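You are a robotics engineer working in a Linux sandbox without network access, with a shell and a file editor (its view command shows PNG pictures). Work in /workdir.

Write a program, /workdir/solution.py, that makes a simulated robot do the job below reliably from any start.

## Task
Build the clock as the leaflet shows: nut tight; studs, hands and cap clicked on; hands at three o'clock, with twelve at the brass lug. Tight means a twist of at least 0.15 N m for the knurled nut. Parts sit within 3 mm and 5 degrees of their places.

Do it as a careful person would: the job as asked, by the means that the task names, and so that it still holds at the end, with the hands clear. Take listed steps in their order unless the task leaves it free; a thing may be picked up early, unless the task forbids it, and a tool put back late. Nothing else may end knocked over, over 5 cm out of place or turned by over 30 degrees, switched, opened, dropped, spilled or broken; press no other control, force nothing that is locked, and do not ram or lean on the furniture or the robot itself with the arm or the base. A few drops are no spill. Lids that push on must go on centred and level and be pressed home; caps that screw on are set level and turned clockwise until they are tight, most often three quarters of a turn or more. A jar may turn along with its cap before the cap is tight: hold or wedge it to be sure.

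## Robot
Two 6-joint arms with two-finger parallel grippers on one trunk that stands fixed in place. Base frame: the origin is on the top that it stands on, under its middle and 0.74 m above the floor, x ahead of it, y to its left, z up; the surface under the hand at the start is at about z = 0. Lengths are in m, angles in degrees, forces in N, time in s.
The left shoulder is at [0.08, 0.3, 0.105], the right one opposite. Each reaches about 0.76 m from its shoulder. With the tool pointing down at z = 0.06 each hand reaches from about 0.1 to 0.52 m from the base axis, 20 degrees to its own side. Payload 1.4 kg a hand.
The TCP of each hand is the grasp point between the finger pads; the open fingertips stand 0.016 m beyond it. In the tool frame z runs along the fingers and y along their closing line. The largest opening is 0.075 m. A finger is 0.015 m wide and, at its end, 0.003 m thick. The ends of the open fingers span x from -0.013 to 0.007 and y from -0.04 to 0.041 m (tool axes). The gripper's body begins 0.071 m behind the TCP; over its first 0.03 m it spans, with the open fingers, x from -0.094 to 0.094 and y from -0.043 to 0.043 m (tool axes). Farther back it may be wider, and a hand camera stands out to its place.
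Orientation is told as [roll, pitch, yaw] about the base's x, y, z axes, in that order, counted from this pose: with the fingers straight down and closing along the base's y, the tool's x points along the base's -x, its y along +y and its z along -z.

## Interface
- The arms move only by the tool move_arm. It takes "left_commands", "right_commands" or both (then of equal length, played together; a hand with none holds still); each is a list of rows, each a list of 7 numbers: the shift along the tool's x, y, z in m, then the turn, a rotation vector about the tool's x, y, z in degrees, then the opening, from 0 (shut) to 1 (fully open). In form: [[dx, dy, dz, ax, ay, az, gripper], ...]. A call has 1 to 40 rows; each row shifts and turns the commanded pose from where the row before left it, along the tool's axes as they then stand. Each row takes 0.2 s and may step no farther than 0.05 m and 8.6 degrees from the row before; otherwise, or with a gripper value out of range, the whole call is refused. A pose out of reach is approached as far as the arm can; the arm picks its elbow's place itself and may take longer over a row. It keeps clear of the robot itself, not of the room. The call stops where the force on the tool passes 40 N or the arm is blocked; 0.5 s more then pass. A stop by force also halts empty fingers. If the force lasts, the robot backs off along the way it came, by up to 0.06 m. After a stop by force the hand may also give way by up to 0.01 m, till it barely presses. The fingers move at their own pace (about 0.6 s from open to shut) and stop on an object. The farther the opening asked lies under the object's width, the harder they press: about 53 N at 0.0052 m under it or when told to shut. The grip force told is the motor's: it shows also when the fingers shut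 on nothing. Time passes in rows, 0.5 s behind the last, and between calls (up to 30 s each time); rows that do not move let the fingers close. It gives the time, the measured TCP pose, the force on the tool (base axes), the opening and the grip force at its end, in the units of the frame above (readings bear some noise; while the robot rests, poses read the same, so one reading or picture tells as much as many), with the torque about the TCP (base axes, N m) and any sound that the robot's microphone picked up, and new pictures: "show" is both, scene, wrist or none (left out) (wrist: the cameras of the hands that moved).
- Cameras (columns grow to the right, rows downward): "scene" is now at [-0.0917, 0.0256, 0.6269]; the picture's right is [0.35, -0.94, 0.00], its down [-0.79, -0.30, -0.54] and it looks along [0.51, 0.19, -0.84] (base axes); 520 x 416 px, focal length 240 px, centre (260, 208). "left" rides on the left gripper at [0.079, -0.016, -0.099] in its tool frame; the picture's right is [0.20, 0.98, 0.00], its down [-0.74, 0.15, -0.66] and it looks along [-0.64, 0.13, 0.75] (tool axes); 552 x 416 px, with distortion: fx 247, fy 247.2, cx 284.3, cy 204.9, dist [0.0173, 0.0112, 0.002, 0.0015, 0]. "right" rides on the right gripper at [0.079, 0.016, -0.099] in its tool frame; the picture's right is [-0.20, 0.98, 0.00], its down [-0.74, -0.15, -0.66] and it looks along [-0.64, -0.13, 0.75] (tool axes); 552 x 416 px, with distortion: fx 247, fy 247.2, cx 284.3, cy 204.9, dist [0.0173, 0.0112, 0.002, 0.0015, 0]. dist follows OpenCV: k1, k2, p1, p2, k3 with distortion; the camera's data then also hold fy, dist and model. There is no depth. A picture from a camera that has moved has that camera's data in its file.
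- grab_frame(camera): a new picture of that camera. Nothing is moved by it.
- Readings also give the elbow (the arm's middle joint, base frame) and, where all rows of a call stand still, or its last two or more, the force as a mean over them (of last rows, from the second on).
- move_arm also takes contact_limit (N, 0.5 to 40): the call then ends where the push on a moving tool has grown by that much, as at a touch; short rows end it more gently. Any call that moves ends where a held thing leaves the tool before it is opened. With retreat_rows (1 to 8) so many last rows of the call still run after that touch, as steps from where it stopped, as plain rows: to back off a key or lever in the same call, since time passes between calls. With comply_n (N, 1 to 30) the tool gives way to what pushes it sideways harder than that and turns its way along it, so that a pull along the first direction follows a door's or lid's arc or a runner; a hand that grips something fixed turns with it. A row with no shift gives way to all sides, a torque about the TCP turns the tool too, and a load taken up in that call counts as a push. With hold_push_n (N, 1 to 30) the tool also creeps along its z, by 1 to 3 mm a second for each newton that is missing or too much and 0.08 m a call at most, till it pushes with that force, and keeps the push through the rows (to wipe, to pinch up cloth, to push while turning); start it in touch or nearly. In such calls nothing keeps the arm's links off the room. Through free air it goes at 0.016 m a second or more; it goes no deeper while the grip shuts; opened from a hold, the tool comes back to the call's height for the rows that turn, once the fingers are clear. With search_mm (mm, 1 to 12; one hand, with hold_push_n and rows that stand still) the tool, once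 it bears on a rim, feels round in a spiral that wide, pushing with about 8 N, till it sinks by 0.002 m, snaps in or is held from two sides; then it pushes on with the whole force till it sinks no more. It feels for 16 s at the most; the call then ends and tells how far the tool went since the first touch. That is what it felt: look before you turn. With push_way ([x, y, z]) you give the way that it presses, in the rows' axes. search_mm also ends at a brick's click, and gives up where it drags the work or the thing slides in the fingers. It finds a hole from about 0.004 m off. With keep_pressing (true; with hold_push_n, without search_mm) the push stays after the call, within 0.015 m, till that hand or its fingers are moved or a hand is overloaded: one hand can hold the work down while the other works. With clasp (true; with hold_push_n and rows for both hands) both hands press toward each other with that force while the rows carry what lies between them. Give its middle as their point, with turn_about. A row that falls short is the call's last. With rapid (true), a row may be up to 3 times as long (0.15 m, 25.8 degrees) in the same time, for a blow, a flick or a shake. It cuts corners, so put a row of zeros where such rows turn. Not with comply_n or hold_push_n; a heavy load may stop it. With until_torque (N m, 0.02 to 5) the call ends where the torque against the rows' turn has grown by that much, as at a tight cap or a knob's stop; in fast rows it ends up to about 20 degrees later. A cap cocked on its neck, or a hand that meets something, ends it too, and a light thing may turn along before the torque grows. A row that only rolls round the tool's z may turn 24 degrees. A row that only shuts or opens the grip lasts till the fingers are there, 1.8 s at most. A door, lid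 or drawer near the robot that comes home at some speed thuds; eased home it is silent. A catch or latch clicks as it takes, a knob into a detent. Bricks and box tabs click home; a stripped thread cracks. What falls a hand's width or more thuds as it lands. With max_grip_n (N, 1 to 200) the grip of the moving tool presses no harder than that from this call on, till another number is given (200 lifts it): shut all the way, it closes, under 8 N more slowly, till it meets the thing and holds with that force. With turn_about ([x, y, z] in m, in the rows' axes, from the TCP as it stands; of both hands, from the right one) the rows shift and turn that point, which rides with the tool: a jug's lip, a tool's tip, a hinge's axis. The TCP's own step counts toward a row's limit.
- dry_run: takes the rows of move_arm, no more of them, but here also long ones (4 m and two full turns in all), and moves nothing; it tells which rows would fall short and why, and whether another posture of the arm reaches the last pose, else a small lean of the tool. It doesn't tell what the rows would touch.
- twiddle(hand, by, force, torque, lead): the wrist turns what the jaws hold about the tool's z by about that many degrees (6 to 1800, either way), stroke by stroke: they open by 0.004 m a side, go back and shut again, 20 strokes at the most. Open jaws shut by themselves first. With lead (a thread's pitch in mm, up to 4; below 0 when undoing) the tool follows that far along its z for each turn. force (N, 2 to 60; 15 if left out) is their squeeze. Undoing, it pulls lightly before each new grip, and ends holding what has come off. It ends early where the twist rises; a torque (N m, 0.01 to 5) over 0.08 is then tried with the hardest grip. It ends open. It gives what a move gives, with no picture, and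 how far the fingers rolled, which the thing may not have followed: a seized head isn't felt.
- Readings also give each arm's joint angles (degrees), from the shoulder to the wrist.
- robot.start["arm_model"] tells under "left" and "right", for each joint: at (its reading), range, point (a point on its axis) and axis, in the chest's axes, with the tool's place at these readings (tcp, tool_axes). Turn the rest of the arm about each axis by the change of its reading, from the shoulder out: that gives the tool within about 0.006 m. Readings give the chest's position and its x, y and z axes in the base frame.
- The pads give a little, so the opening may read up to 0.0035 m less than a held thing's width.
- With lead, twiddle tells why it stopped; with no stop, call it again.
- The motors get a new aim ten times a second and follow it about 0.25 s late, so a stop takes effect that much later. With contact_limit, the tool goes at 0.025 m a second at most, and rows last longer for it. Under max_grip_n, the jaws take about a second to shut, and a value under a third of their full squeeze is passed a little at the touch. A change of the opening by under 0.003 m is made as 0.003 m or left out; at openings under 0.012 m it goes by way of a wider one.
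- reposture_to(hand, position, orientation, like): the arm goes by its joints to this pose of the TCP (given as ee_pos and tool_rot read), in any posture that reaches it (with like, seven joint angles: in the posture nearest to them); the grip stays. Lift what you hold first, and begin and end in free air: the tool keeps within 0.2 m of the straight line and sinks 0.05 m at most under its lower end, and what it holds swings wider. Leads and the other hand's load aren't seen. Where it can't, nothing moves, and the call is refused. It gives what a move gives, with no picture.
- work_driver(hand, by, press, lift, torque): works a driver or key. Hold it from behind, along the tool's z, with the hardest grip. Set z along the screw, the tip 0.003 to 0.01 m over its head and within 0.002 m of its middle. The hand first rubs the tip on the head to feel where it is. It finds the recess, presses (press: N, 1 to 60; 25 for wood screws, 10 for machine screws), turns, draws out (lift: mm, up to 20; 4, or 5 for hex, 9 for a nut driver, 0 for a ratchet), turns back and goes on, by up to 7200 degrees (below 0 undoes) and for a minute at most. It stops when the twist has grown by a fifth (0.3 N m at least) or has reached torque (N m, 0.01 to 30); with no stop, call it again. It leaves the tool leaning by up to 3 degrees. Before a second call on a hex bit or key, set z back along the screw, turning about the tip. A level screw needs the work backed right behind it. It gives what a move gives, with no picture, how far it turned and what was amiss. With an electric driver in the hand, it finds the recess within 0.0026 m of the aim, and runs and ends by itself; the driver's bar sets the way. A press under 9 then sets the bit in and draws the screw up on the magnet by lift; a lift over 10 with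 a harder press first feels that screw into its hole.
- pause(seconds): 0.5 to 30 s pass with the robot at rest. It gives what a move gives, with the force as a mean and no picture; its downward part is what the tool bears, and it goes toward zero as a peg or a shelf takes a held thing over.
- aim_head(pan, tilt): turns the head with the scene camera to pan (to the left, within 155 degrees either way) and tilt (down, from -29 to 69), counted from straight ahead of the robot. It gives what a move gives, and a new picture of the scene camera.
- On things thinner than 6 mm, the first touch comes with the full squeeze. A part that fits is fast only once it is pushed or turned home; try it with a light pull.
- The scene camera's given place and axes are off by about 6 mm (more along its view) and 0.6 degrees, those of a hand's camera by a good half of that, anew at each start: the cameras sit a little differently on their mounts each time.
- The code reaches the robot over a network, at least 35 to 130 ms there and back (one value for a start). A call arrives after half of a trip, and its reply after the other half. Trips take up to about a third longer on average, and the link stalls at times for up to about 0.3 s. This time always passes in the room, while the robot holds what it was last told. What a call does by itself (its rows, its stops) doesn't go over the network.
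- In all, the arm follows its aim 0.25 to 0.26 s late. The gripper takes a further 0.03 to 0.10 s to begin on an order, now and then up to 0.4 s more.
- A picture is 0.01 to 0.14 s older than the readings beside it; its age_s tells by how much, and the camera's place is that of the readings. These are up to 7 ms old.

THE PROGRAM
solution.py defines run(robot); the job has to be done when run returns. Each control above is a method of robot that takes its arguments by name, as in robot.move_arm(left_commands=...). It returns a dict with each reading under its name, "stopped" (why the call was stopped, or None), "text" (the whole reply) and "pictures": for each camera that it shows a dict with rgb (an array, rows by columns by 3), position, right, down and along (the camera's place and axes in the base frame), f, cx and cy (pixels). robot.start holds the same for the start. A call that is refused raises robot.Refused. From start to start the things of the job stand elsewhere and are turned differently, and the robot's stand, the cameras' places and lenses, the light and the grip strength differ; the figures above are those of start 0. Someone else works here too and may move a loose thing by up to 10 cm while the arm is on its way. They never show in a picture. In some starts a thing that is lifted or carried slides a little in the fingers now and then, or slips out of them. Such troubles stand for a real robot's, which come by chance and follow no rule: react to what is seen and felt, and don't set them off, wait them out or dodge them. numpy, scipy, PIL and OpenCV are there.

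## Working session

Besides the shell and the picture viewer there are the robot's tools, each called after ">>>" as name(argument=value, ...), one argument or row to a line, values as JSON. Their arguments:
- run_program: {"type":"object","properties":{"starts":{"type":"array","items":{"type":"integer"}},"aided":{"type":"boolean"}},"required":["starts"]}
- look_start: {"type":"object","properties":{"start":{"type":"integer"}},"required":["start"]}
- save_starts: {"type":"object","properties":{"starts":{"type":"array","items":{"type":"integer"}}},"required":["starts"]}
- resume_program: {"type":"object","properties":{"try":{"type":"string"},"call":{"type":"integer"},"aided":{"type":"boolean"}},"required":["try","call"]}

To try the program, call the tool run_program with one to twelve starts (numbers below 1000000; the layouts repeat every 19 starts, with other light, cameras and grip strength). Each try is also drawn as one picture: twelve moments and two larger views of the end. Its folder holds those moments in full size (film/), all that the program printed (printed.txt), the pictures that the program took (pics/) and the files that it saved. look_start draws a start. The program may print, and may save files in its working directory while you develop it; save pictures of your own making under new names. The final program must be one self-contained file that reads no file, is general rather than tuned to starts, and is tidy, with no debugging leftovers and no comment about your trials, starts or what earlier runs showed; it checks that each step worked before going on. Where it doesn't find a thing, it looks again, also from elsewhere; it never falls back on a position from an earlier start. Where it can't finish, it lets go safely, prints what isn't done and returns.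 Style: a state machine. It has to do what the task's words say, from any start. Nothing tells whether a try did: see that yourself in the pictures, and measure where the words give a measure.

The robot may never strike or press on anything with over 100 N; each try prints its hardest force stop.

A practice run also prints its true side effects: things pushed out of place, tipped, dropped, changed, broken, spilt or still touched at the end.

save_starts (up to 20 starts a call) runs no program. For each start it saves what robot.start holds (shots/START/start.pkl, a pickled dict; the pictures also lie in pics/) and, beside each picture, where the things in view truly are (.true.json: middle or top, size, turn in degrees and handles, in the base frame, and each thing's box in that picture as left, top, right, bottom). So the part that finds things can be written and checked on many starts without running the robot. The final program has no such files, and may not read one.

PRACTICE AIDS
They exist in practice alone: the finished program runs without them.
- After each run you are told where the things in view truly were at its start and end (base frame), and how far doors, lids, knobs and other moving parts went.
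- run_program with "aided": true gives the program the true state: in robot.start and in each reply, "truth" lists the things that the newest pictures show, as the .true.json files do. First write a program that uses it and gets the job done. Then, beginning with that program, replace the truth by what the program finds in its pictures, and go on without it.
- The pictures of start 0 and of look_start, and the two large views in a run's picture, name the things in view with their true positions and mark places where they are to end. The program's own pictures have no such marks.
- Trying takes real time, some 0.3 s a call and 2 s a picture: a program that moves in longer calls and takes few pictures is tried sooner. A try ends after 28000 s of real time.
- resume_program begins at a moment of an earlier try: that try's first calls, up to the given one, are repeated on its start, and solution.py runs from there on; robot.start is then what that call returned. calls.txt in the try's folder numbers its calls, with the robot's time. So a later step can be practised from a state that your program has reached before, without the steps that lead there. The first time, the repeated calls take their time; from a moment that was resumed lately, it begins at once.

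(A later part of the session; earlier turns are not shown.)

```bash
cd /workdir && wc -l src/*.py && cat src/g_job.py
```

```text
  102 src/a_geom.py
  214 src/b_vision.py
  148 src/c_models.py
   65 src/c_survey.py
  362 src/d_arm.py
  228 src/e_bench.py
  182 src/f_rig.py
  562 src/g_job.py
 1863 total


# ---------------------------------------------------------------- the job

class State(Enum):
    SURVEY = auto()
    CALIBRATE = auto()
    CHOOSE = auto()
    FIND = auto()
    SEARCH = auto()
    PICK = auto()
    HAND_OVER = auto()
    SET_ON = auto()
    LET_GO = auto()
    TIGHTEN = auto()
    POINT_HAND = auto()
    SNAP = auto()
    PRESS = auto()
    LIFT_FACE = auto()
    LAY_FACE = auto()
    TURN_FACE = auto()
    INSPECT = auto()
    RECOVER = auto()
    GIVE_UP = auto()
    FINISH = auto()
    END = auto()


def spiral(pitch, count):
    """Evenly spread places round a middle, the nearest first."""
    index = np.arange(count)
    return pitch * 0.55 * np.sqrt(index)[:, None] * np.c_[np.cos(2.4 * index), np.sin(2.4 * index)]


class Job:
    """The state machine. Each state is a method that returns the next state, or raises a Setback."""

    def __init__(self, robot):
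        self.robot, self.rig = robot, Rig(robot)
        self.likely = {}
        self.name = None
        self.arm = self.rig.left
        self.held = None
        self.width = 0.0
        self.whereabouts = None
        self.target = None
        self.setbacks = []

    @property
    def part(self):
        return PARTS[self.name]

    def run(self, state=State.SURVEY):
        while state is not State.END:
            log_state(self, state)
            try:
                state = getattr(self, state.name.lower())()
            except (Setback, self.robot.Refused) as setback:
                log('SETBACK', self.name, setback)
                self.setbacks.append(str(setback))
                state = {State.GIVE_UP: State.FINISH, State.FINISH: State.END}.get(state, State.RECOVER)
        missing = [name for name in PARTS if name not in self.rig.fitted]
        if missing:
            print('Not fitted: %s. What went wrong: %s.' % (', '.join(missing), '; '.join(dict.fromkeys(self.setbacks))))
        else:
            print('The clock is built.')

    # -- getting to know the bench

    def survey(self):
        for pan in (10, -15, 35):
            self.likely = self.rig.scan(pan)
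            if all(self.likely[name] for name in ('case', 'board', 'face', 'movement')):
                self.rig.places.update({name: poses[0] for name, poses in self.likely.items() if poses})
                self.rig.places['stand'] = self.rig.places['face'] @ at(0, 0, -STAND_TOP)
                return State.CALIBRATE
        raise Setback('the case, the board, the face and the movement are not all in sight')

    def calibrate(self):
        rig = self.rig
        views = [(0, 0.1, 0), (70, 0.08, 0.02), (-70, 0.08, 0.02), (0, 0.065, 0.02)]
        for arm, own, far in ((rig.right, 'board', 'case'), (rig.left, 'case', 'board')):
            if rig.study(arm, own, views) < 2:
                raise Setback('the %s is not to be made out' % own)
            rig.study(arm, far, [(0, 0.1, 0.02)])
            if arm.side not in rig.fingers_seen:
                raise Setback('the %s camera does not show the fingers' % arm.side)
        rig.places.update({name: rig.places['board'] @ part.stock for name, part in PARTS.items()
                           if part.stock is not None})
        return State.CHOOSE

    def choose(self):
        self.name = next((name for name in PARTS if name not in self.rig.fitted), None)
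        self.setbacks, self.rig.left.clicked = [], False
        if self.name is None:
            return State.FINISH
        return State.FIND if self.part.stock is None else State.PICK

    def find(self):
        rig = self.rig
        for guess in self.likely[self.name][:3]:
            for picture in rig.views(guess[:3, 3], 0.09):
                if self.name == 'face':
                    fit = fit_face(picture, frame(guess[:3, 3]), LYING * 2, 45, 45)
                else:
                    fit = recognise(picture, MOVEMENT, turnings(guess, 10), LYING * 2, 40)
                log('find', self.name, fit.quality, pp(fit.pose), near(self.name, fit.pose))
                if fit.quality > 0.6:
                    rig.places[self.name] = levelled(fit.pose)
                    return State.LIFT_FACE if self.name == 'face' else State.PICK
        raise Setback('the %s is not to be found' % self.name)

    def search(self):
        """Look for a small part that has gone astray: on its seat, on its peg, then all round."""
        rig, name = self.rig, self.name
        seat, stock = rig.case @ self.part.seat, rig.places['board'] @ self.part.stock
        rig.places.pop(name, None)
        if norm((self.whereabouts - seat[:3, 3])[:2]) < 0.05:
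            if any(rig.see_seated(picture, name) is not None for picture in rig.views(seat[:3, 3], 0.1)):
                self.arm, self.target = rig.left, seat
                return {'washer': State.INSPECT, 'nut': State.TIGHTEN}.get(name, State.PRESS)
        place = None
        if norm((self.whereabouts - stock[:3, 3])[:2]) < 0.03:
            for picture in rig.views(stock[:3, 3], 0.075):
                place = rig.see_part(picture, name, stock, 14, 0.55)
        place = rig.search(name, self.whereabouts) if place is None else frame(stock[:3, 3], place[:3, :3])
        if place is None:
            raise Setback('the %s is not to be found' % name)
        rig.places[name] = place
        return State.PICK

    # -- taking parts to the case

    def pick(self):
        rig, name, place = self.rig, self.name, self.rig.places[self.name]
        self.whereabouts, ground = place[:3, 3], rig.ground(place[:3, 3])
        arm, grasp, self.target = rig.plan_pick(name)
        by_spindle = name == 'movement' and self.target is not None
        self.arm, self.width = arm, (9.5 if by_spindle else self.part.width) * MM

        def see(picture, guess, reach):
            found = rig.see_part(picture, name, guess, reach)
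            if found is None:
                raise Setback('the %s is not where it lay' % name)
            return found

        rig.park(rig.other(arm))
        arm.set_grip(self.width + GRIP_ROOM + 0.003 * (name == 'movement'), wait=False)
        rig.travel(arm, shift(z=0.05 if name == 'movement' else 0.035) @ place @ grasp)
        picture = arm.look()
        board = rig.see_board(picture) if ground == BOARD_TOP * MM else None
        expected = place if board is None else levelled(board @ inverse(rig.places['board']) @ place)
        place = see(picture, expected, 35 if board is None else 14)
        if norm((place - expected)[:2, 3]) > 0.02 or abs(difference(expected, place)[5]) > 10 * DEG:
            raise Setback('the %s has been moved' % name)
        arm.glide(shift(z=0.012) @ place @ grasp, pace=0.01, rest=0)
        arm.correct(shift(z=0.012) @ place @ grasp)
        ground += (place - rig.places[name])[2, 3]
        if not by_spindle and arm.touch(shift(z=ground + 0.004 - arm.lowest(place @ grasp)) @ place @ grasp, 0.024):
            log('  ground off', (arm.lowest(arm.tool) - ground) / MM)
            place = see(arm.look(), shift(z=arm.lowest(arm.tool) - ground + 0.5 * MM) @ place, 16)
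        arm.lower(place @ grasp, (4,))
        self.held = inverse(arm.tool) @ see(arm.look(), place, 6)
        self.held[1, 3] = 0
        arm.set_grip(0)
        log_arm(arm, 'grip')
        if not arm.holds(self.width):
            raise Setback('the fingers did not close on the %s' % name)
        gripped = rig.see_part(arm.look(), name, arm.tool @ self.held, 6, 0.8 if name == 'cap' else 0.6)
        if gripped is not None:
            self.held = inverse(arm.tool) @ gripped
        log('held', pp(self.held))
        del rig.places[name]
        arm.glide(shift(z=0.02) @ arm.tool, pace=0.008, rest=0)
        return State.SET_ON if self.target is None else State.HAND_OVER

    def check_grip(self):
        if not self.arm.holds(self.width):
            raise Setback('the %s has slipped out of the fingers' % self.name)

    def hang(self):
        """How far the held part reaches below the fingertips."""
        return max(0.0, tip_of(self.arm.tool)[2] - (self.arm.tool @ self.held)[2, 3])

    def release(self, width, rise=0.035):
        self.arm.glide(self.arm.tool, rest=0)
        self.arm.set_grip(width)
        self.held = None
        self.arm.rise(rise)

    def put_down(self, place):
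        arm, tool = self.arm, place @ inverse(self.held)
        self.rig.travel(arm, shift(z=0.014) @ tool, self.hang())
        arm.correct(shift(z=0.014) @ tool)
        self.check_grip()
        arm.touch(shift(z=0.002) @ tool, 0.022)
        log_arm(arm, 'put')
        self.release(arm.opening + 0.018, 0.045)

    def hand_over(self):
        self.put_down(self.target)
        self.rig.places[self.name] = resting(self.name, self.target)
        return State.PICK

    def sight(self):
        """Look at the held part and the clock together: the picture, the clock's fit, and whether the part slid."""
        self.check_grip()
        picture = self.arm.look()
        case = self.rig.see_clock(picture, placed(self.part.model, self.arm.tool @ self.held))
        return picture, case, self.check_hold(picture, placed(clock(self.rig.fitted), case.pose))

    def check_hold(self, picture, scenery):
        """See whether the part has slid in the fingers, and if so, where to."""
        tool, model = self.arm.tool, placed(self.part.model, self.held)
        steady = fit_before(picture, model, tool, STEADY, 0, scenery)
        turns = [(0, 0), (-7, 0), (7, 0)]
        if self.name in POINTED and steady.quality < 0.7:
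            turns += [(0, side * yaw) for yaw in (5, 10, 15, 20, 25) for side in (-1, 1)]
        fits = [fit_before(picture, model, tool @ turn(0, *np.radians(each)), SLIPPED, 12, scenery) for each in turns]
        fit = max(fits, key=lambda each: each.quality + 0.05 * (each is fits[0]))
        log('in hand', steady.quality, fit.quality, fit.count, difference(tool, fit.pose) / POSE_UNITS, near(self.name, fit.pose @ self.held))
        slid = fit.quality > max(0.65, steady.quality + 0.15)
        if slid:
            log('  SLID')
            self.held = inverse(tool) @ fit.pose @ self.held
        return slid

    def pin_down(self, picture, ledge):
        """The part rests on a ledge: so it is where its line of sight meets that height."""
        pose = self.arm.tool @ self.held
        ray = pose[:3, 3] - picture.pose[:3, 3]
        self.held = inverse(self.arm.tool) @ frame(ray * (ledge - self.height()) * MM / ray[2]) @ pose
        log('  held', pp(self.held))

    def above_seat(self, height, offset=(0, 0)):
        """The tool pose that holds the part this many mm above its seat."""
        return shift(*offset, height * MM) @ self.target @ inverse(self.held)

    def height(self):
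        return ((self.arm.tool @ self.held)[2, 3] - self.target[2, 3]) / MM

    def aim_at(self, seat, share=1.0):
        """Move the target toward a seat as a picture has shown it."""
        turned = wrap(heading(seat) - heading(self.target)) if self.name in POINTED else 0.0
        self.target = frame(share * (seat - self.target)[:3, 3]) @ self.target @ turn(z=share * turned)

    def set_on(self):
        rig, arm, part = self.rig, self.arm, self.part
        self.target = rig.case @ part.seat
        if self.name not in POINTED:
            facing = heading(inverse(self.held) @ frame(axes=TOOL_DOWN))
            self.target = frame(self.target[:3, 3]) @ turn(z=arm.bearing(self.target[:3, 3]) - facing)
        rig.travel(arm, self.above_seat(part.ledges[0] + 17), self.hang())
        self.whereabouts = self.target[:3, 3]
        picture, case, _ = self.sight()
        seat = rig.seat_by_picture(picture, self.name, case.pose, placed(part.model, arm.tool @ self.held))
        rig.follow_case(picture, case)
        self.aim_at(arm.camera_at(picture.joints, arm.errors) @ inverse(picture.pose) @ case.pose @ seat)
        if part.probe:
            self.probe(seat)
        self.thread_on(seat)
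        return {'movement': State.LET_GO, 'washer': State.LET_GO, 'nut': State.TIGHTEN,
                'hour hand': State.POINT_HAND, 'minute hand': State.POINT_HAND}.get(self.name, State.SNAP)

    def probe(self, seat):
        """Rest the part beside its way in. Its height is then known, so that a picture tells just where it is."""
        arm, ledge = self.arm, self.part.ledges[0]
        for side in (1, -1):
            aside = side * self.part.probe * MM * arm.tool[:2, 1]
            arm.lower(self.above_seat(ledge + 6, aside), (3,), 1.2 * MM)
            if arm.touch(self.above_seat(ledge, aside), 0.014) and -1.5 < self.height() - ledge < 5.5:
                log('  probed', self.height() - ledge)
                picture, case, _ = self.sight()
                self.aim_at(case.pose @ seat)
                return self.pin_down(picture, ledge)
            log('  PROBE MISSED', self.height() - ledge)
            arm.glide(self.above_seat(ledge + 9, aside), pace=0.005)
        raise Setback('the %s does not come to rest where it should' % self.name)

    def thread_on(self, seat):
        """Lower the part past its ledges. Where it catches, aim better, and at where the way in is likeliest now."""
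        ledges, aim, gain = list(self.part.ledges), np.zeros(2), 0.7
        spots = spiral(0.3 * MM, 400)
        odds = (1 + (np.linalg.norm(spots, axis=1) / (0.9 * MM)) ** 2) ** -2
        for _ in range(14 if self.part.probe else 30):
            spot = spots[odds.argmax()]
            while self.passes(ledges[0], aim + spot):
                del ledges[0]
                if not ledges:
                    return
            miss = (self.arm.tool @ self.held - self.target)[:2, 3] - spot
            picture, case, slid = self.sight()
            if slid and self.part.probe:
                self.pin_down(picture, ledges[0])
            seen = case.pose @ seat
            caught = (self.arm.tool @ self.held - seen)[:2, 3]
            log('  caught', caught / MM, 'spot', spot / MM, 'miss', miss / MM, 'aim', aim / MM)
            for place, share in ((caught, 0.75), (spot, 0.2)):
                odds *= 1 - share * np.exp(-0.5 * (np.linalg.norm(spots - place, axis=1) / (0.45 * MM)) ** 2)
            seen[2, 3] = self.target[2, 3]
            self.aim_at(seen, 0.5)
            aim, gain = np.clip(aim - gain * miss, -9 * MM, 9 * MM), 0.45
        raise Setback('the %s does not go on' % self.name)

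    def passes(self, ledge, offset):
        """Come down gently on a ledge from above; tells whether the part has gone past it."""
        self.arm.glide(self.above_seat(ledge + 7, offset), pace=0.01, rest=0)
        for depth in (5, 8, 11):
            self.arm.glide(self.above_seat(ledge - depth, offset), pace=0.003, rest=0)
            log('  peck', ledge, 'h', self.height() - ledge, 'at', (self.arm.tool @ self.held - self.target)[:2, 3] / MM, self.arm.reply['left_force'])
            if self.height() < ledge - min(3.0, 0.4 * ledge):
                return True
            if self.height() > ledge - 0.8 and self.arm.borne > 2:
                break
        return False

    # -- making parts fast

    def let_go(self):
        self.arm.glide(self.above_seat(-3), pace=0.003)
        log('  seated', self.height())
        self.release((self.part.width + 12) * MM)
        return State.INSPECT

    def tighten(self):
        arm, axis = self.arm, self.target[:3, 3] + 4 * MM * UP
        if self.held is None:
            arm.set_grip(0.036)
            self.rig.travel(arm, upright(axis + 0.035 * UP, arm.bearing(axis)))
            arm.lower(upright(axis, arm.bearing(axis)), within=MM)
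        else:
            axis[2] = tip_of(self.above_seat(1.3))[2]
            arm.glide(self.above_seat(3), pace=0.003)
            log('  nut at', self.height(), 'axis', axis / MM)
        self.held = None

        def tool(angle):
            return upright(axis, arm.bearing(axis) + angle * DEG)

        def twist():
            return arm.reply['left_ft_torque'][2]

        friction = [0.0]
        for _ in range(20):
            arm.glide(arm.tool, rest=0)
            arm.set_grip(0.036)
            now = wrap(heading(arm.tool @ frame(axes=TOOL_DOWN)) - arm.bearing(axis)) / DEG
            arm.glide(*map(tool, np.linspace(now, 100, 14)[1:]), rest=0)
            arm.settle(tool(100), MM)
            arm.set_grip(0)
            log_arm(arm, 'nut grip')
            if not arm.holds(0.023):
                axis[2] += MM
                continue
            if arm.glide(*map(tool, np.linspace(100, -95, 26)[1:]), push=2.5, until_torque=0.2):
                friction.append(twist())
                log_arm(arm, 'stroke')
                continue
            now = wrap(heading(arm.tool @ frame(axes=TOOL_DOWN)) - arm.bearing(axis)) / DEG
            for angle in np.arange(now - 2, max(now - 45, -112), -3):
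                arm.glide(tool(angle))
                log_arm(arm, 'twist')
                if twist() - np.median(friction) > 0.27:
                    self.release(0.04)
                    return State.INSPECT
        raise Setback('the nut does not get tight')

    def push_home(self, tool, forces):
        """Press harder and harder until a click is heard."""
        for force in forces:
            self.arm.glide(tool, push=force, pace=0.005)
            log('  push', force, (tip_of(self.arm.tool) - tip_of(tool)) / MM, self.arm.reply['left_force'], self.arm.clicked)
            if self.arm.clicked:
                return True
        return False

    def point_hand(self):
        """Turn a hand that sits loose on its spindle until it points right: once it has clicked on, it is fast."""
        arm = self.arm
        for _ in range(6):
            self.aim_at(self.sight()[1].pose @ self.part.seat)
            off = difference(self.target, arm.tool @ self.held)
            log('  pointing', off / POSE_UNITS)
            if abs(off[5]) < 1.2 * DEG:
                return State.SNAP
            tool = self.above_seat(self.height(), (arm.tool @ self.held - self.target)[:2, 3])
            arm.correct(tool)
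            arm.glide(tool, pace=0.003)
        raise Setback('the %s does not point where it should' % self.name)

    def snap(self):
        offset = (self.arm.tool @ self.held - self.target)[:2, 3]
        tool, self.held = self.above_seat(0, offset), None
        clicked = self.push_home(tool, (8, 13, 18, 22))
        self.release((self.part.width + 14) * MM, 0.02)
        return State.INSPECT if clicked else State.PRESS

    def press(self):
        arm = self.arm
        top = max(solid.corners[:, 2].max() for solid in self.part.model)
        tool = upright(self.target[:3, 3] + (top + MM) * UP, heading(arm.tool @ frame(axes=TOOL_DOWN)))
        arm.set_grip(0.0095 if self.name in HANDS else 0)
        arm.lower(shift(z=0.005) @ tool, (6,))
        clicked = self.push_home(tool, (10, 20, 26, 31, 35))
        arm.glide(shift(z=0.015) @ tool)
        if not clicked:
            raise Setback('the %s does not click on' % self.name)
        return State.INSPECT

    # -- the face

    def lift_face(self):
        rig = self.rig
        arm, side, yaw, dip, laid = rig.plan_face()
        self.arm, self.width, face = arm, 8 * MM, rig.places['face']
        rig.park(rig.other(arm))
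        arm.set_grip(0.032, wait=False)
        rig.travel(arm, shift(z=0.07) @ rim_pinch(face, yaw, dip, side) @ shift(z=-0.035), 0.03)
        picture = arm.look()
        fit = max((fit_model(picture, FACE, face, UNSURE, reach) for reach in (25, 12, 0)), key=lambda each: each.quality)
        log('face by holder', fit.quality, fit.count, difference(face, fit.pose) / POSE_UNITS)
        if fit.quality < 0.5:
            raise Setback('the face is not where it lay')
        pinch = rim_pinch(fit.pose, yaw, dip, side)
        arm.glide(pinch @ shift(z=-0.035), rest=0)
        arm.correct(pinch @ shift(z=-0.035))
        arm.glide(pinch, pace=0.008)
        log('at rim', difference(pinch, arm.tool) / POSE_UNITS)
        if norm(difference(pinch, arm.tool)[:3]) > 0.008:
            arm.glide(pinch @ shift(z=-0.035), pace=0.008)
            raise Setback('the fingers do not get to the rim of the face')
        raised = rim_raised(fit.pose, yaw, dip, side)
        arm.glide(shift(z=0.008) @ pinch, rest=0)
        arm.set_grip(0.018, wait=False)
        arm.glide(raised, pace=0.004)
        arm.set_grip(0)
        arm.glide(shift(z=0.06) @ raised, pace=0.008)
        log_arm(arm, 'lifted')
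        if not arm.holds(self.width):
            raise Setback('the fingers did not close on the face')
        self.held = inverse(sideways((0, 0, 0), yaw, 0, side)) @ frame(0.069 * level(yaw) - 0.004 * UP, face[:3, :3])
        self.target = laid
        arm.load = (1.4, self.held[:3, 3])
        del rig.places['face']
        return State.LAY_FACE

    def lay_face(self):
        rig, arm, laid = self.rig, self.arm, self.target
        watcher, middle = rig.other(arm), rig.case[:3, 3]
        side = np.sign(arm.tool[2, 1])
        square = heading(sideways((0, 0, 0), laid, 0, side) @ self.held)

        def tool(height):
            return (frame(middle + height * UP) @ turn(*(LAYING_DIP * level(laid + np.pi / 2))) @ turn(z=square)
                    @ inverse(self.held))

        rig.travel(arm, tool(0.09), 0.04)
        watcher.set_grip(FULL_OPENING, wait=False)
        rig.travel(watcher, rig.watching(watcher, middle), 0.075)
        spread, reach = UNSURE, 30
        for height in (0.072, 0.066, 0.06, 0.056, LAYING_HEIGHT):
            fit = fit_face(watcher.look(), arm.tool @ self.held, spread, reach)
            log('face held', difference(arm.tool @ self.held, fit.pose) / POSE_UNITS, pp(inverse(rig.case) @ fit.pose))
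            if fit.quality < 0.5:
                raise Setback('the face is not to be seen in the fingers')
            self.held, spread, reach = inverse(arm.tool) @ fit.pose, [2, 2, 1, 1, 1, 2] * POSE_UNITS, 6
            twist = wrap(heading(rig.case) - heading(fit.pose), np.pi / 2)
            square = heading(fit.pose) + twist * (abs(twist) < 7 * DEG)
            if height > LAYING_HEIGHT:
                arm.lower(tool(height), (10, 4) if height > 0.07 else (0,))
        arm.glide(tool(LAYING_HEIGHT), pace=0.003)
        log('laid', pp(inverse(rig.case) @ arm.tool @ self.held))
        self.release_face()
        rig.park(arm)
        return State.TURN_FACE

    def release_face(self):
        arm = self.arm
        arm.load, self.held = (0.0, np.zeros(3)), None
        arm.set_grip(0.03)
        arm.glide(arm.tool @ shift(z=-0.035), pace=0.005)
        arm.rise(0.06)

    def turn_face(self):
        rig = self.rig
        for picture in rig.views(rig.case[:3, 3], 0.1, (0, 60)):
            fit = fit_face(picture, rig.case @ shift(z=0.033), UNSURE, 20, 45)
            lying = inverse(rig.case) @ fit.pose
            log('face lies', pp(lying))
            if fit.quality > 0.5 and lying[2, 3] < (RIM + 4) * MM:
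                rig.fitted.append('face')
                return State.CHOOSE
        raise Setback('the face has not gone down over the pins')

    # -- checking

    def inspect(self):
        rig, arm = self.rig, self.arm
        arm.set_grip(0.05, wait=False)
        arm.rise(0.09 - tip_of(arm.tool)[2])
        for picture in chain([arm.look()], rig.views(self.target[:3, 3], 0.1, (60, -60))):
            off = rig.see_seated(picture, self.name)
            if off is not None and norm(off[:2]) < 2.5 * MM and abs(off[5]) * (self.name in POINTED) < 4 * DEG:
                rig.fitted.append(self.name)
                return State.CHOOSE
        raise Setback('the %s does not sit at its place' % self.name)

    # -- when things go wrong

    def back_off(self):
        """Open the fingers and take them out of the way."""
        if tilt(self.arm.tool) < 130 * DEG:
            self.release_face()
        else:
            self.release(max(self.arm.opening, self.width) + 0.012, 0.045)

    def recover(self):
        rig, arm, name = self.rig, self.arm, self.name
        log_arm(arm, 'recover')
        if len(self.setbacks) > 6:
            return State.GIVE_UP
        if name is None:
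            return State.SURVEY
        if self.held is not None and arm.holds(self.width):
            rig.places.pop(name, None)
            arm.rise(0.045)
            if name == 'face':
                return State.LAY_FACE
            self.target = rig.handover_place(arm, name, inverse(self.held))
            return State.SET_ON if self.target is None else State.HAND_OVER
        if self.held is not None:
            self.whereabouts = tip_of(arm.tool)
        log_loss(self)
        self.back_off()
        if self.part.stock is not None:
            return State.SEARCH
        self.likely = rig.scan(10)
        return State.FIND

    def give_up(self):
        """Put down what is held, and leave the clock as it is."""
        rig, arm = self.rig, self.arm
        if self.held is None or not arm.holds(self.width):
            self.back_off()
        elif self.name == 'face':
            tool = frame(rig.places['stand'][:3, 3] + STAND_TOP * MM * UP - (arm.tool @ self.held)[:3, 3]) @ arm.tool
            rig.travel(arm, shift(z=0.03) @ tool, 0.04)
            arm.touch(shift(z=0.02) @ tool, 0.03)
            self.release_face()
        else:
            arm.rise(0.045)
            self.put_down(frame(next(rig.free_spots(self.name)), (arm.tool @ self.held)[:3, :3]))
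        return State.FINISH

    def finish(self):
        for arm in (self.rig.left, self.rig.right):
            self.rig.park(arm)
        return State.END


def run(robot):
    Job(robot).run()
```

```bash
cd /workdir && cat src/d_arm.py
```

```text
# ---------------------------------------------------------------- the arms and their calibration

POSE_UNITS = np.array([MM, MM, MM, DEG, DEG, DEG])
FULL_OPENING = 0.075
ROLLS = np.array(sorted(range(-105, 106, 15), key=abs)) * DEG


class Setback(Exception):
    """A step has not worked out; the message tells what was seen or felt."""


class OutOfReach(Setback):
    """An arm has not gone all the way to a pose."""


def upright(tip, yaw, lean=0.0):
    """The tool pose with the fingertips at tip, the camera looking along yaw, the fingers leaning that way."""
    return frame(tip) @ turn(z=yaw) @ turn(y=-lean) @ frame(axes=TOOL_DOWN) @ shift(z=-FINGERTIP * MM)


def sideways(tip, yaw, dip, side):
    """The tool pose with one finger above the other, pointing along yaw and down by dip."""
    return upright(tip, yaw, np.pi / 2 - dip) @ turn(z=side * np.pi / 2)


def rim_pinch(face, yaw, dip, side, opening=32 * MM):
    """The tool pose with the fingers above and below the rim of the face, pointing at its middle."""
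    radius, height = 69 * MM - opening / 2 * np.sin(dip), (4 - 8 * np.tan(dip)) * MM
    return sideways(face[:3, 3] + height * UP - radius * level(yaw), yaw, dip, side)


def rim_raised(face, yaw, dip, side):
    """The same with the rim raised and the hand more level, so that the fingers lie flat on the tipped face."""
    raised = frame(0.002 * level(yaw) + 0.028 * UP) @ face
    return rim_pinch(raised, yaw, max(dip - 11 * DEG, 12 * DEG), side, 18 * MM)


def tip_of(tool):
    return carry(tool, (0, 0, FINGERTIP * MM))


class Arm:
    """One arm. Poses are true poses: `errors` holds what is known of how its readings are off
    (six joint offsets, a shift of the whole arm, and the shift and turn of its camera's mount)."""

    ERROR_SPREAD = np.r_[np.array([0.6, 0.7, 0.7, 3, 3, 3]) * DEG, [4 * MM] * 6, [0.4 * DEG] * 3]
    STIFFNESS = np.array([80, 80, 80, 10, 10, 10])
    WRIST = np.array([-44, 0, -166]) * MM
    HULL = np.array([(-12, 0, -25, 24), (-25, 0, -55, 34), (-30, 0, -85, 40), (-60, 0, -85, 40), (-44, 0, -130, 38),
                     (-44, 0, -170, 45), (30, 0, -110, 25), (80, 0, -105, 30)]) * MM

    def __init__(self, robot, side):
        self.robot, self.side, self.reply = robot, side, robot.start
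        model, chest = robot.start['arm_model'][side], np.array(robot.start['chest position'])
        self.real = [i for i, axis in enumerate(model['axis']) if norm(axis) > 0.5]
        self.first = np.radians(model['at'])[self.real]
        self.limits = np.radians(model['range'])[self.real]
        self.pivots = np.array(model['point'])[self.real] + chest
        self.axes = np.array([np.array(model['axis'][i]) / norm(model['axis'][i]) for i in self.real])
        self.first_tool = frame(np.array(model['tcp']) + chest, square_up(model['tool_axes']))
        self.mount = inverse(self.read_tool()) @ Picture(robot.start['pictures'][side]).pose
        self.errors = np.zeros(15)
        self.aim = self.read_tool()
        self.trim = np.zeros(6)
        self.grip = 1.0
        self.load = (0.0, np.zeros(3))
        self.clicked = False
        self.joints = self.first
        self._note(robot.start)

    # -- kinematics

    def _links(self, joints):
        axes, place = np.eye(3), np.zeros(3)
        pivots, directions = np.empty((6, 3)), np.empty((6, 3))
        for i in range(6):
            pivots[i], directions[i] = axes @ self.pivots[i] + place, axes @ self.axes[i]
            axes = axes @ rotation(self.axes[i] * (joints[i] - self.first[i]))
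            place = pivots[i] - axes @ self.pivots[i]
        return frame(place, axes) @ self.first_tool, pivots, directions

    def chain(self, joints):
        """The tool pose at these joint angles, and the Jacobian."""
        tool, pivots, directions = self._links(joints)
        return tool, np.vstack([np.cross(directions, tool[:3, 3] - pivots).T, directions.T])

    def hull(self, joints):
        """Balls (x, y, z, radius) that fill the hand, then the forearm, then the upper arm."""
        tool, pivots, _ = self._links(joints)
        links = np.vstack([np.linspace(pivots[3], pivots[2], 6), np.linspace(pivots[2], pivots[1], 6)])
        return np.vstack([np.c_[carry(tool, self.HULL[:, :3]), self.HULL[:, 3]], np.c_[links, [0.045] * 12]])

    def unchain(self, tool, joints):
        """Joint angles near the given ones that give this tool pose, or None."""
        for _ in range(25):
            now, jacobian = self.chain(joints)
            miss = np.r_[tool[:3, 3] - now[:3, 3], rotation_vector(tool @ now.T)]
            if np.abs(miss).max() < 2e-5:
                return joints
            step = jacobian.T @ np.linalg.solve(jacobian @ jacobian.T + 1e-6 * np.eye(6), miss)
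            joints = joints + step * min(1, 0.4 / np.abs(step).max())
        return None

    def _offsets(self, joints, errors):
        """Joint offsets, with the wrist's sag under the gripper's weight, and the arm's shift."""
        tool, jacobian = self.chain(joints)
        lever = -(jacobian[2] + np.cross(jacobian[3:].T, tool[:3, :3] @ (-0.044, 0, -0.1))[:, 2])
        sag = np.array([0, 0, 0, 0.1, 0.05, 0]) * lever
        drift = self.chain(self.first + errors[:6])[0][:3, 3] - self.first_tool[:3, 3]
        return errors[:6] + sag, errors[6:9] - drift

    def tool_at(self, joints, errors=None):
        offsets, moved = self._offsets(joints, self.errors if errors is None else errors)
        return frame(moved) @ self.chain(joints + offsets)[0]

    def camera_at(self, joints, errors):
        return self.tool_at(joints, errors) @ nudge(np.eye(4), errors[9:]) @ self.mount

    def solve(self, tool, seed=None):
        """The joint readings at which the tool truly has this pose, or None."""
        joints = self.joints if seed is None else seed
        for _ in range(2):
            offsets, moved = self._offsets(joints, self.errors)
            joints = self.unchain(frame(-moved) @ tool, joints + offsets)
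            if joints is None:
                return None
            joints = joints - offsets
        return joints

    def margin(self, joints):
        """How far the joints are from their nearest limit."""
        if joints is None:
            return -np.pi
        return float(np.minimum(joints - self.limits[:, 0], self.limits[:, 1] - joints).min())

    def bearing(self, point):
        return float(np.arctan2(point[1] - self.pivots[0, 1], point[0] - self.pivots[0, 0]))

    def posture(self, tool):
        """The joint readings for a pose, with the elbow up."""
        bearing = self.bearing(carry(tool, self.WRIST))
        local = rotation((0, 0, -bearing)) @ tool[:3, :3]
        pitch, swerve = np.arctan2(local[0, 2], local[2, 2]) % (2 * np.pi), np.arcsin(np.clip(local[1, 2], -1, 1))
        roll = heading(rotation((swerve, 0, 0)) @ rotation((0, -pitch, 0)) @ local)
        mirror = np.sign(self.axes[0, 2])
        seed = np.array([mirror * bearing, 0.5, 1.6, pitch - 2.1, np.pi / 2 - mirror * swerve, mirror * roll])
        if abs(roll) > self.limits[5, 1] + 5 * DEG:
            return None
        return self.solve(tool, seed)

    def drawn_in(self, joints):
        """The posture with the same hand, lifted and close to the shoulder."""
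        inward = joints.copy()
        inward[1:4] = 7 * DEG, 93 * DEG, joints[1:4].sum() - 100 * DEG
        return np.clip(inward, self.limits[:, 0] + 4 * DEG, self.limits[:, 1] - 4 * DEG)

    # -- readings

    def read_tool(self):
        angles = Rotation.from_euler('xyz', self.reply[self.side + '_tool_rot'], degrees=True)
        return frame(self.reply[self.side + '_ee_pos'], angles.as_matrix() @ TOOL_DOWN)

    def _note(self, reply):
        self.reply = reply
        self.clicked |= any(sound in str(reply.get('heard')) for sound in ('snap', 'click'))
        rough = np.radians(reply[self.side + '_joint angles'])[self.real]
        exact = self.unchain(self.read_tool(), rough)
        self.joints = rough if exact is None else exact

    @property
    def tool(self):
        return self.tool_at(self.joints)

    def lowest(self, tool):
        """The height of the lowest point of the fingers at a pose."""
        return min(carry(tool, finger.corners)[:, 2].min() for finger in fingertips(self.opening))

    @property
    def opening(self):
        return self.reply[self.side + '_opening']

    @property
    def borne(self):
        """The upward force on the hand."""
        return self.reply[self.side + '_force'][2]

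    def look(self):
        reply = self.robot.grab_frame(camera=self.side)
        picture = Picture(reply['pictures'][self.side])
        picture.joints, picture.pose = self.joints, self.camera_at(self.joints, self.errors)
        picture.cover = [carry(self.tool, piece) for piece in gripper_shape(self.opening)]
        return picture

    # -- moving

    def _send(self, aims, rest=1, **options):
        """Send the arm through these poses of its readings. False where a torque asked for has ended it."""
        rows, last = [], self.aim
        for aim in aims:
            step = difference(last, aim)
            pieces = int(max(norm(step[:3]) / 0.045, norm(step[3:]) / (8.4 * DEG))) + 1
            rows += [nudge(last, step * piece / pieces) for piece in range(1, pieces + 1)]
            last = aim
        rows += [last] * rest
        for first in range(0, len(rows), 40):
            commands = []
            for row in rows[first:first + 40]:
                step = difference(self.aim, row)
                commands.append([*map(float, step[:3]), *map(float, np.degrees(step[3:])), self.grip])
                self.aim = row
            self._note(self.robot.move_arm(**{self.side + '_commands': commands}, **options))
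            stopped = self.reply['stopped']
            if stopped or 'out of reach' in self.reply['text']:
                self.aim = self.read_tool()
                if not stopped:
                    raise OutOfReach('the %s hand cannot reach the place' % self.side)
                if 'torque grew' not in stopped:
                    raise Setback('the %s hand was %s' % (self.side, stopped.split(';')[0]))
                return False
        return True

    def _aim_for(self, joints, push=0.0):
        """What to command so that the soft joints come to these readings, bearing the load and pressing down."""
        tool, jacobian = self.chain(joints)
        wrench = sum(force * np.r_[UP, np.cross(tool[:3, :3] @ point, UP)]
                     for force, point in (self.load, (-push, (0, 0, FINGERTIP * MM))))
        return self.chain(joints + self.trim + jacobian.T @ wrench / self.STIFFNESS)[0]

    def glide(self, *tools, pace=0.02, push=0.0, **options):
        """Go straight from pose to pose, pace at most in a row; with push, pressing down by that force."""
        joints, aims = self.joints, [self.aim]
        for tool in tools:
            joints = self.solve(tool, joints)
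            if self.margin(joints) < 0:
                raise Setback('the %s hand cannot reach the place' % self.side)
            start, step = aims[-1], difference(aims[-1], self._aim_for(joints, push))
            count = int(max(norm(step[:3]) / pace, norm(step[3:]) / (8.3 * DEG))) + 1
            aims += [nudge(start, step * i / count) for i in range(1, count + 1)]
        return self._send(aims[1:], **options)

    def swing(self, *postures):
        """Go from posture to posture by way of the joints, and no lower than the straight lines between them."""
        aims, self.trim = [], np.zeros(6)
        for start, end in zip((self.joints, *postures), postures):
            ends = self.chain(start)[0], self.chain(end)[0]
            count = int(max(norm(difference(*ends)[:3]) / 0.022, np.abs(end - start).max() / (5.5 * DEG))) + 2
            for share in np.arange(1, count + 1) / count:
                share = share - 0.6 * np.sin(2 * np.pi * share) / (2 * np.pi)
                between = start + (end - start) * share
                tool = self.chain(between)[0]
                dip = ends[0][2, 3] * (1 - share) + ends[1][2, 3] * share - tool[2, 3]
                raised = self.unchain(shift(z=max(0, dip)) @ tool, between)
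                aims.append(self._aim_for(raised if self.margin(raised) > 2 * DEG else between))
        self._send(aims)

    def correct(self, tool, gain=0.5):
        """Allow from now on for how far the joints' friction has left the tool from this pose."""
        self.trim = np.clip(self.trim + gain * (self.solve(tool) - self.joints), -3 * DEG, 3 * DEG)

    def settle(self, tool, within=0.6 * MM):
        """Go to a pose close by, again and again until the fingertips are there."""
        for _ in range(6):
            self.glide(tool, pace=0.01, rest=0)
            miss = tip_of(self.tool) - tip_of(tool)
            log('   settle', (miss / MM).round(1))
            if max(norm(miss[:2]), 0.7 * abs(miss[2])) < within:
                return True
            self.correct(tool)
        return False

    def lower(self, tool, heights=(10, 4), within=0.6 * MM):
        """Come down to a pose in steps (mm above it), correcting on the way."""
        for height in heights:
            stop = shift(z=height * MM) @ tool
            self.glide(stop, pace=0.01, rest=0)
            self.correct(stop)
        return self.settle(tool, within)

    def touch(self, tool, deepest):
        """Feel down from a pose in short steps until the hand stalls; tells whether something bears it."""
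        heights = []
        for depth in np.arange(0, deepest, 2 * MM):
            self.glide(shift(z=-depth) @ tool, pace=0.003, rest=0)
            stalled = sum(height - self.tool[2, 3] < 0.7 * MM for height in heights)
            heights.append(self.tool[2, 3])
            log('   touch', depth / MM, (self.tool[2, 3] - tool[2, 3] + depth) / MM, self.reply[self.side + '_force'])
            if stalled and 2 * stalled + self.borne > 6.5:
                return True
        return False

    def rise(self, height):
        """Lift the hand straight up by this much, or as far as the arm reaches."""
        for part in np.arange(height, 0, -0.004):
            tool = shift(z=part) @ self.tool
            if self.margin(self.solve(tool)) > 1.5 * DEG:
                return self.glide(tool, rest=0)
        return False

    def set_grip(self, width, wait=True):
        self.grip = float(np.clip(width / FULL_OPENING, 0, 1))
        if wait:
            self._send([], rest=3)

    def holds(self, width):
        return self.grip == 0 and -3.6 * MM < self.opening - width < 1.2 * MM


class Calibration:
    """A Kalman filter over both arms' errors and the places of the things that stand still."""

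    def __init__(self, arms):
        self.arms = {arm.side: (arm, slice(15 * i, 15 * i + 15)) for i, arm in enumerate(arms)}
        self.state = np.zeros(30)
        self.doubt = np.diag(np.tile(Arm.ERROR_SPREAD, 2) ** 2)
        self.marks = {}

    def add_mark(self, name, pose):
        """Start, or start again, to follow a thing that lies flat on the table."""
        if name not in self.marks:
            self.marks[name] = slice(len(self.state), len(self.state) + 3)
            self.state, self.doubt = np.pad(self.state, (0, 3)), np.pad(self.doubt, (0, 3))
        own = self.marks[name]
        self.state[own] = *pose[:2, 3], heading(pose)
        self.doubt[own], self.doubt[:, own] = 0, 0
        self.doubt[own, own] = np.diag([15 * MM, 15 * MM, 4 * DEG]) ** 2

    def loosen(self, name):
        """Allow for a thing having been nudged."""
        self.doubt[self.marks[name], self.marks[name]] += np.diag([2 * MM, 2 * MM, 1.5 * DEG]) ** 2

    def mark(self, name, state=None):
        x, y, yaw = (self.state if state is None else state)[self.marks[name]]
        return shift(x, y) @ turn(z=yaw)

    def _update(self, misfit, noise):
        state = self.state
        for _ in range(2):
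            now = misfit(state)
            rates = np.array([misfit(state + 1e-5 * unit) - now for unit in np.eye(len(state))]).T / 1e-5
            spread = rates @ self.doubt @ rates.T + noise
            gain = self.doubt @ rates.T @ np.linalg.inv(spread)
            surprise = now + rates @ (self.state - state)
            state = self.state - gain @ surprise
        if surprise @ np.linalg.solve(spread, surprise) > 60:
            return False
        self.state, self.doubt = state, self.doubt - gain @ spread @ gain.T
        for arm, own in self.arms.values():
            arm.errors = self.state[own].copy()
        return True

    def saw_mark(self, arm, name, picture, fit):
        own, seen = self.arms[arm.side][1], inverse(picture.pose) @ fit.pose
        noise = np.linalg.inv(fit.weight + np.eye(6)) + np.diag(([0.5, 0.5, 0.3, 0.15, 0.15, 0.2] * POSE_UNITS) ** 2)
        return self._update(lambda state: difference(self.mark(name, state),
                                                     arm.camera_at(picture.joints, state[own]) @ seen), noise)

    def saw_fingers(self, arm, picture, fit):
        own, seen = self.arms[arm.side][1], inverse(picture.pose) @ fit.pose
        noise = 2 * np.linalg.inv(fit.weight[:3, :3] + np.eye(3)) + np.eye(3) * (0.15 * MM) ** 2
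        return self._update(lambda state: (nudge(np.eye(4), state[own][9:]) @ arm.mount @ seen)[:3, 3], noise)
```

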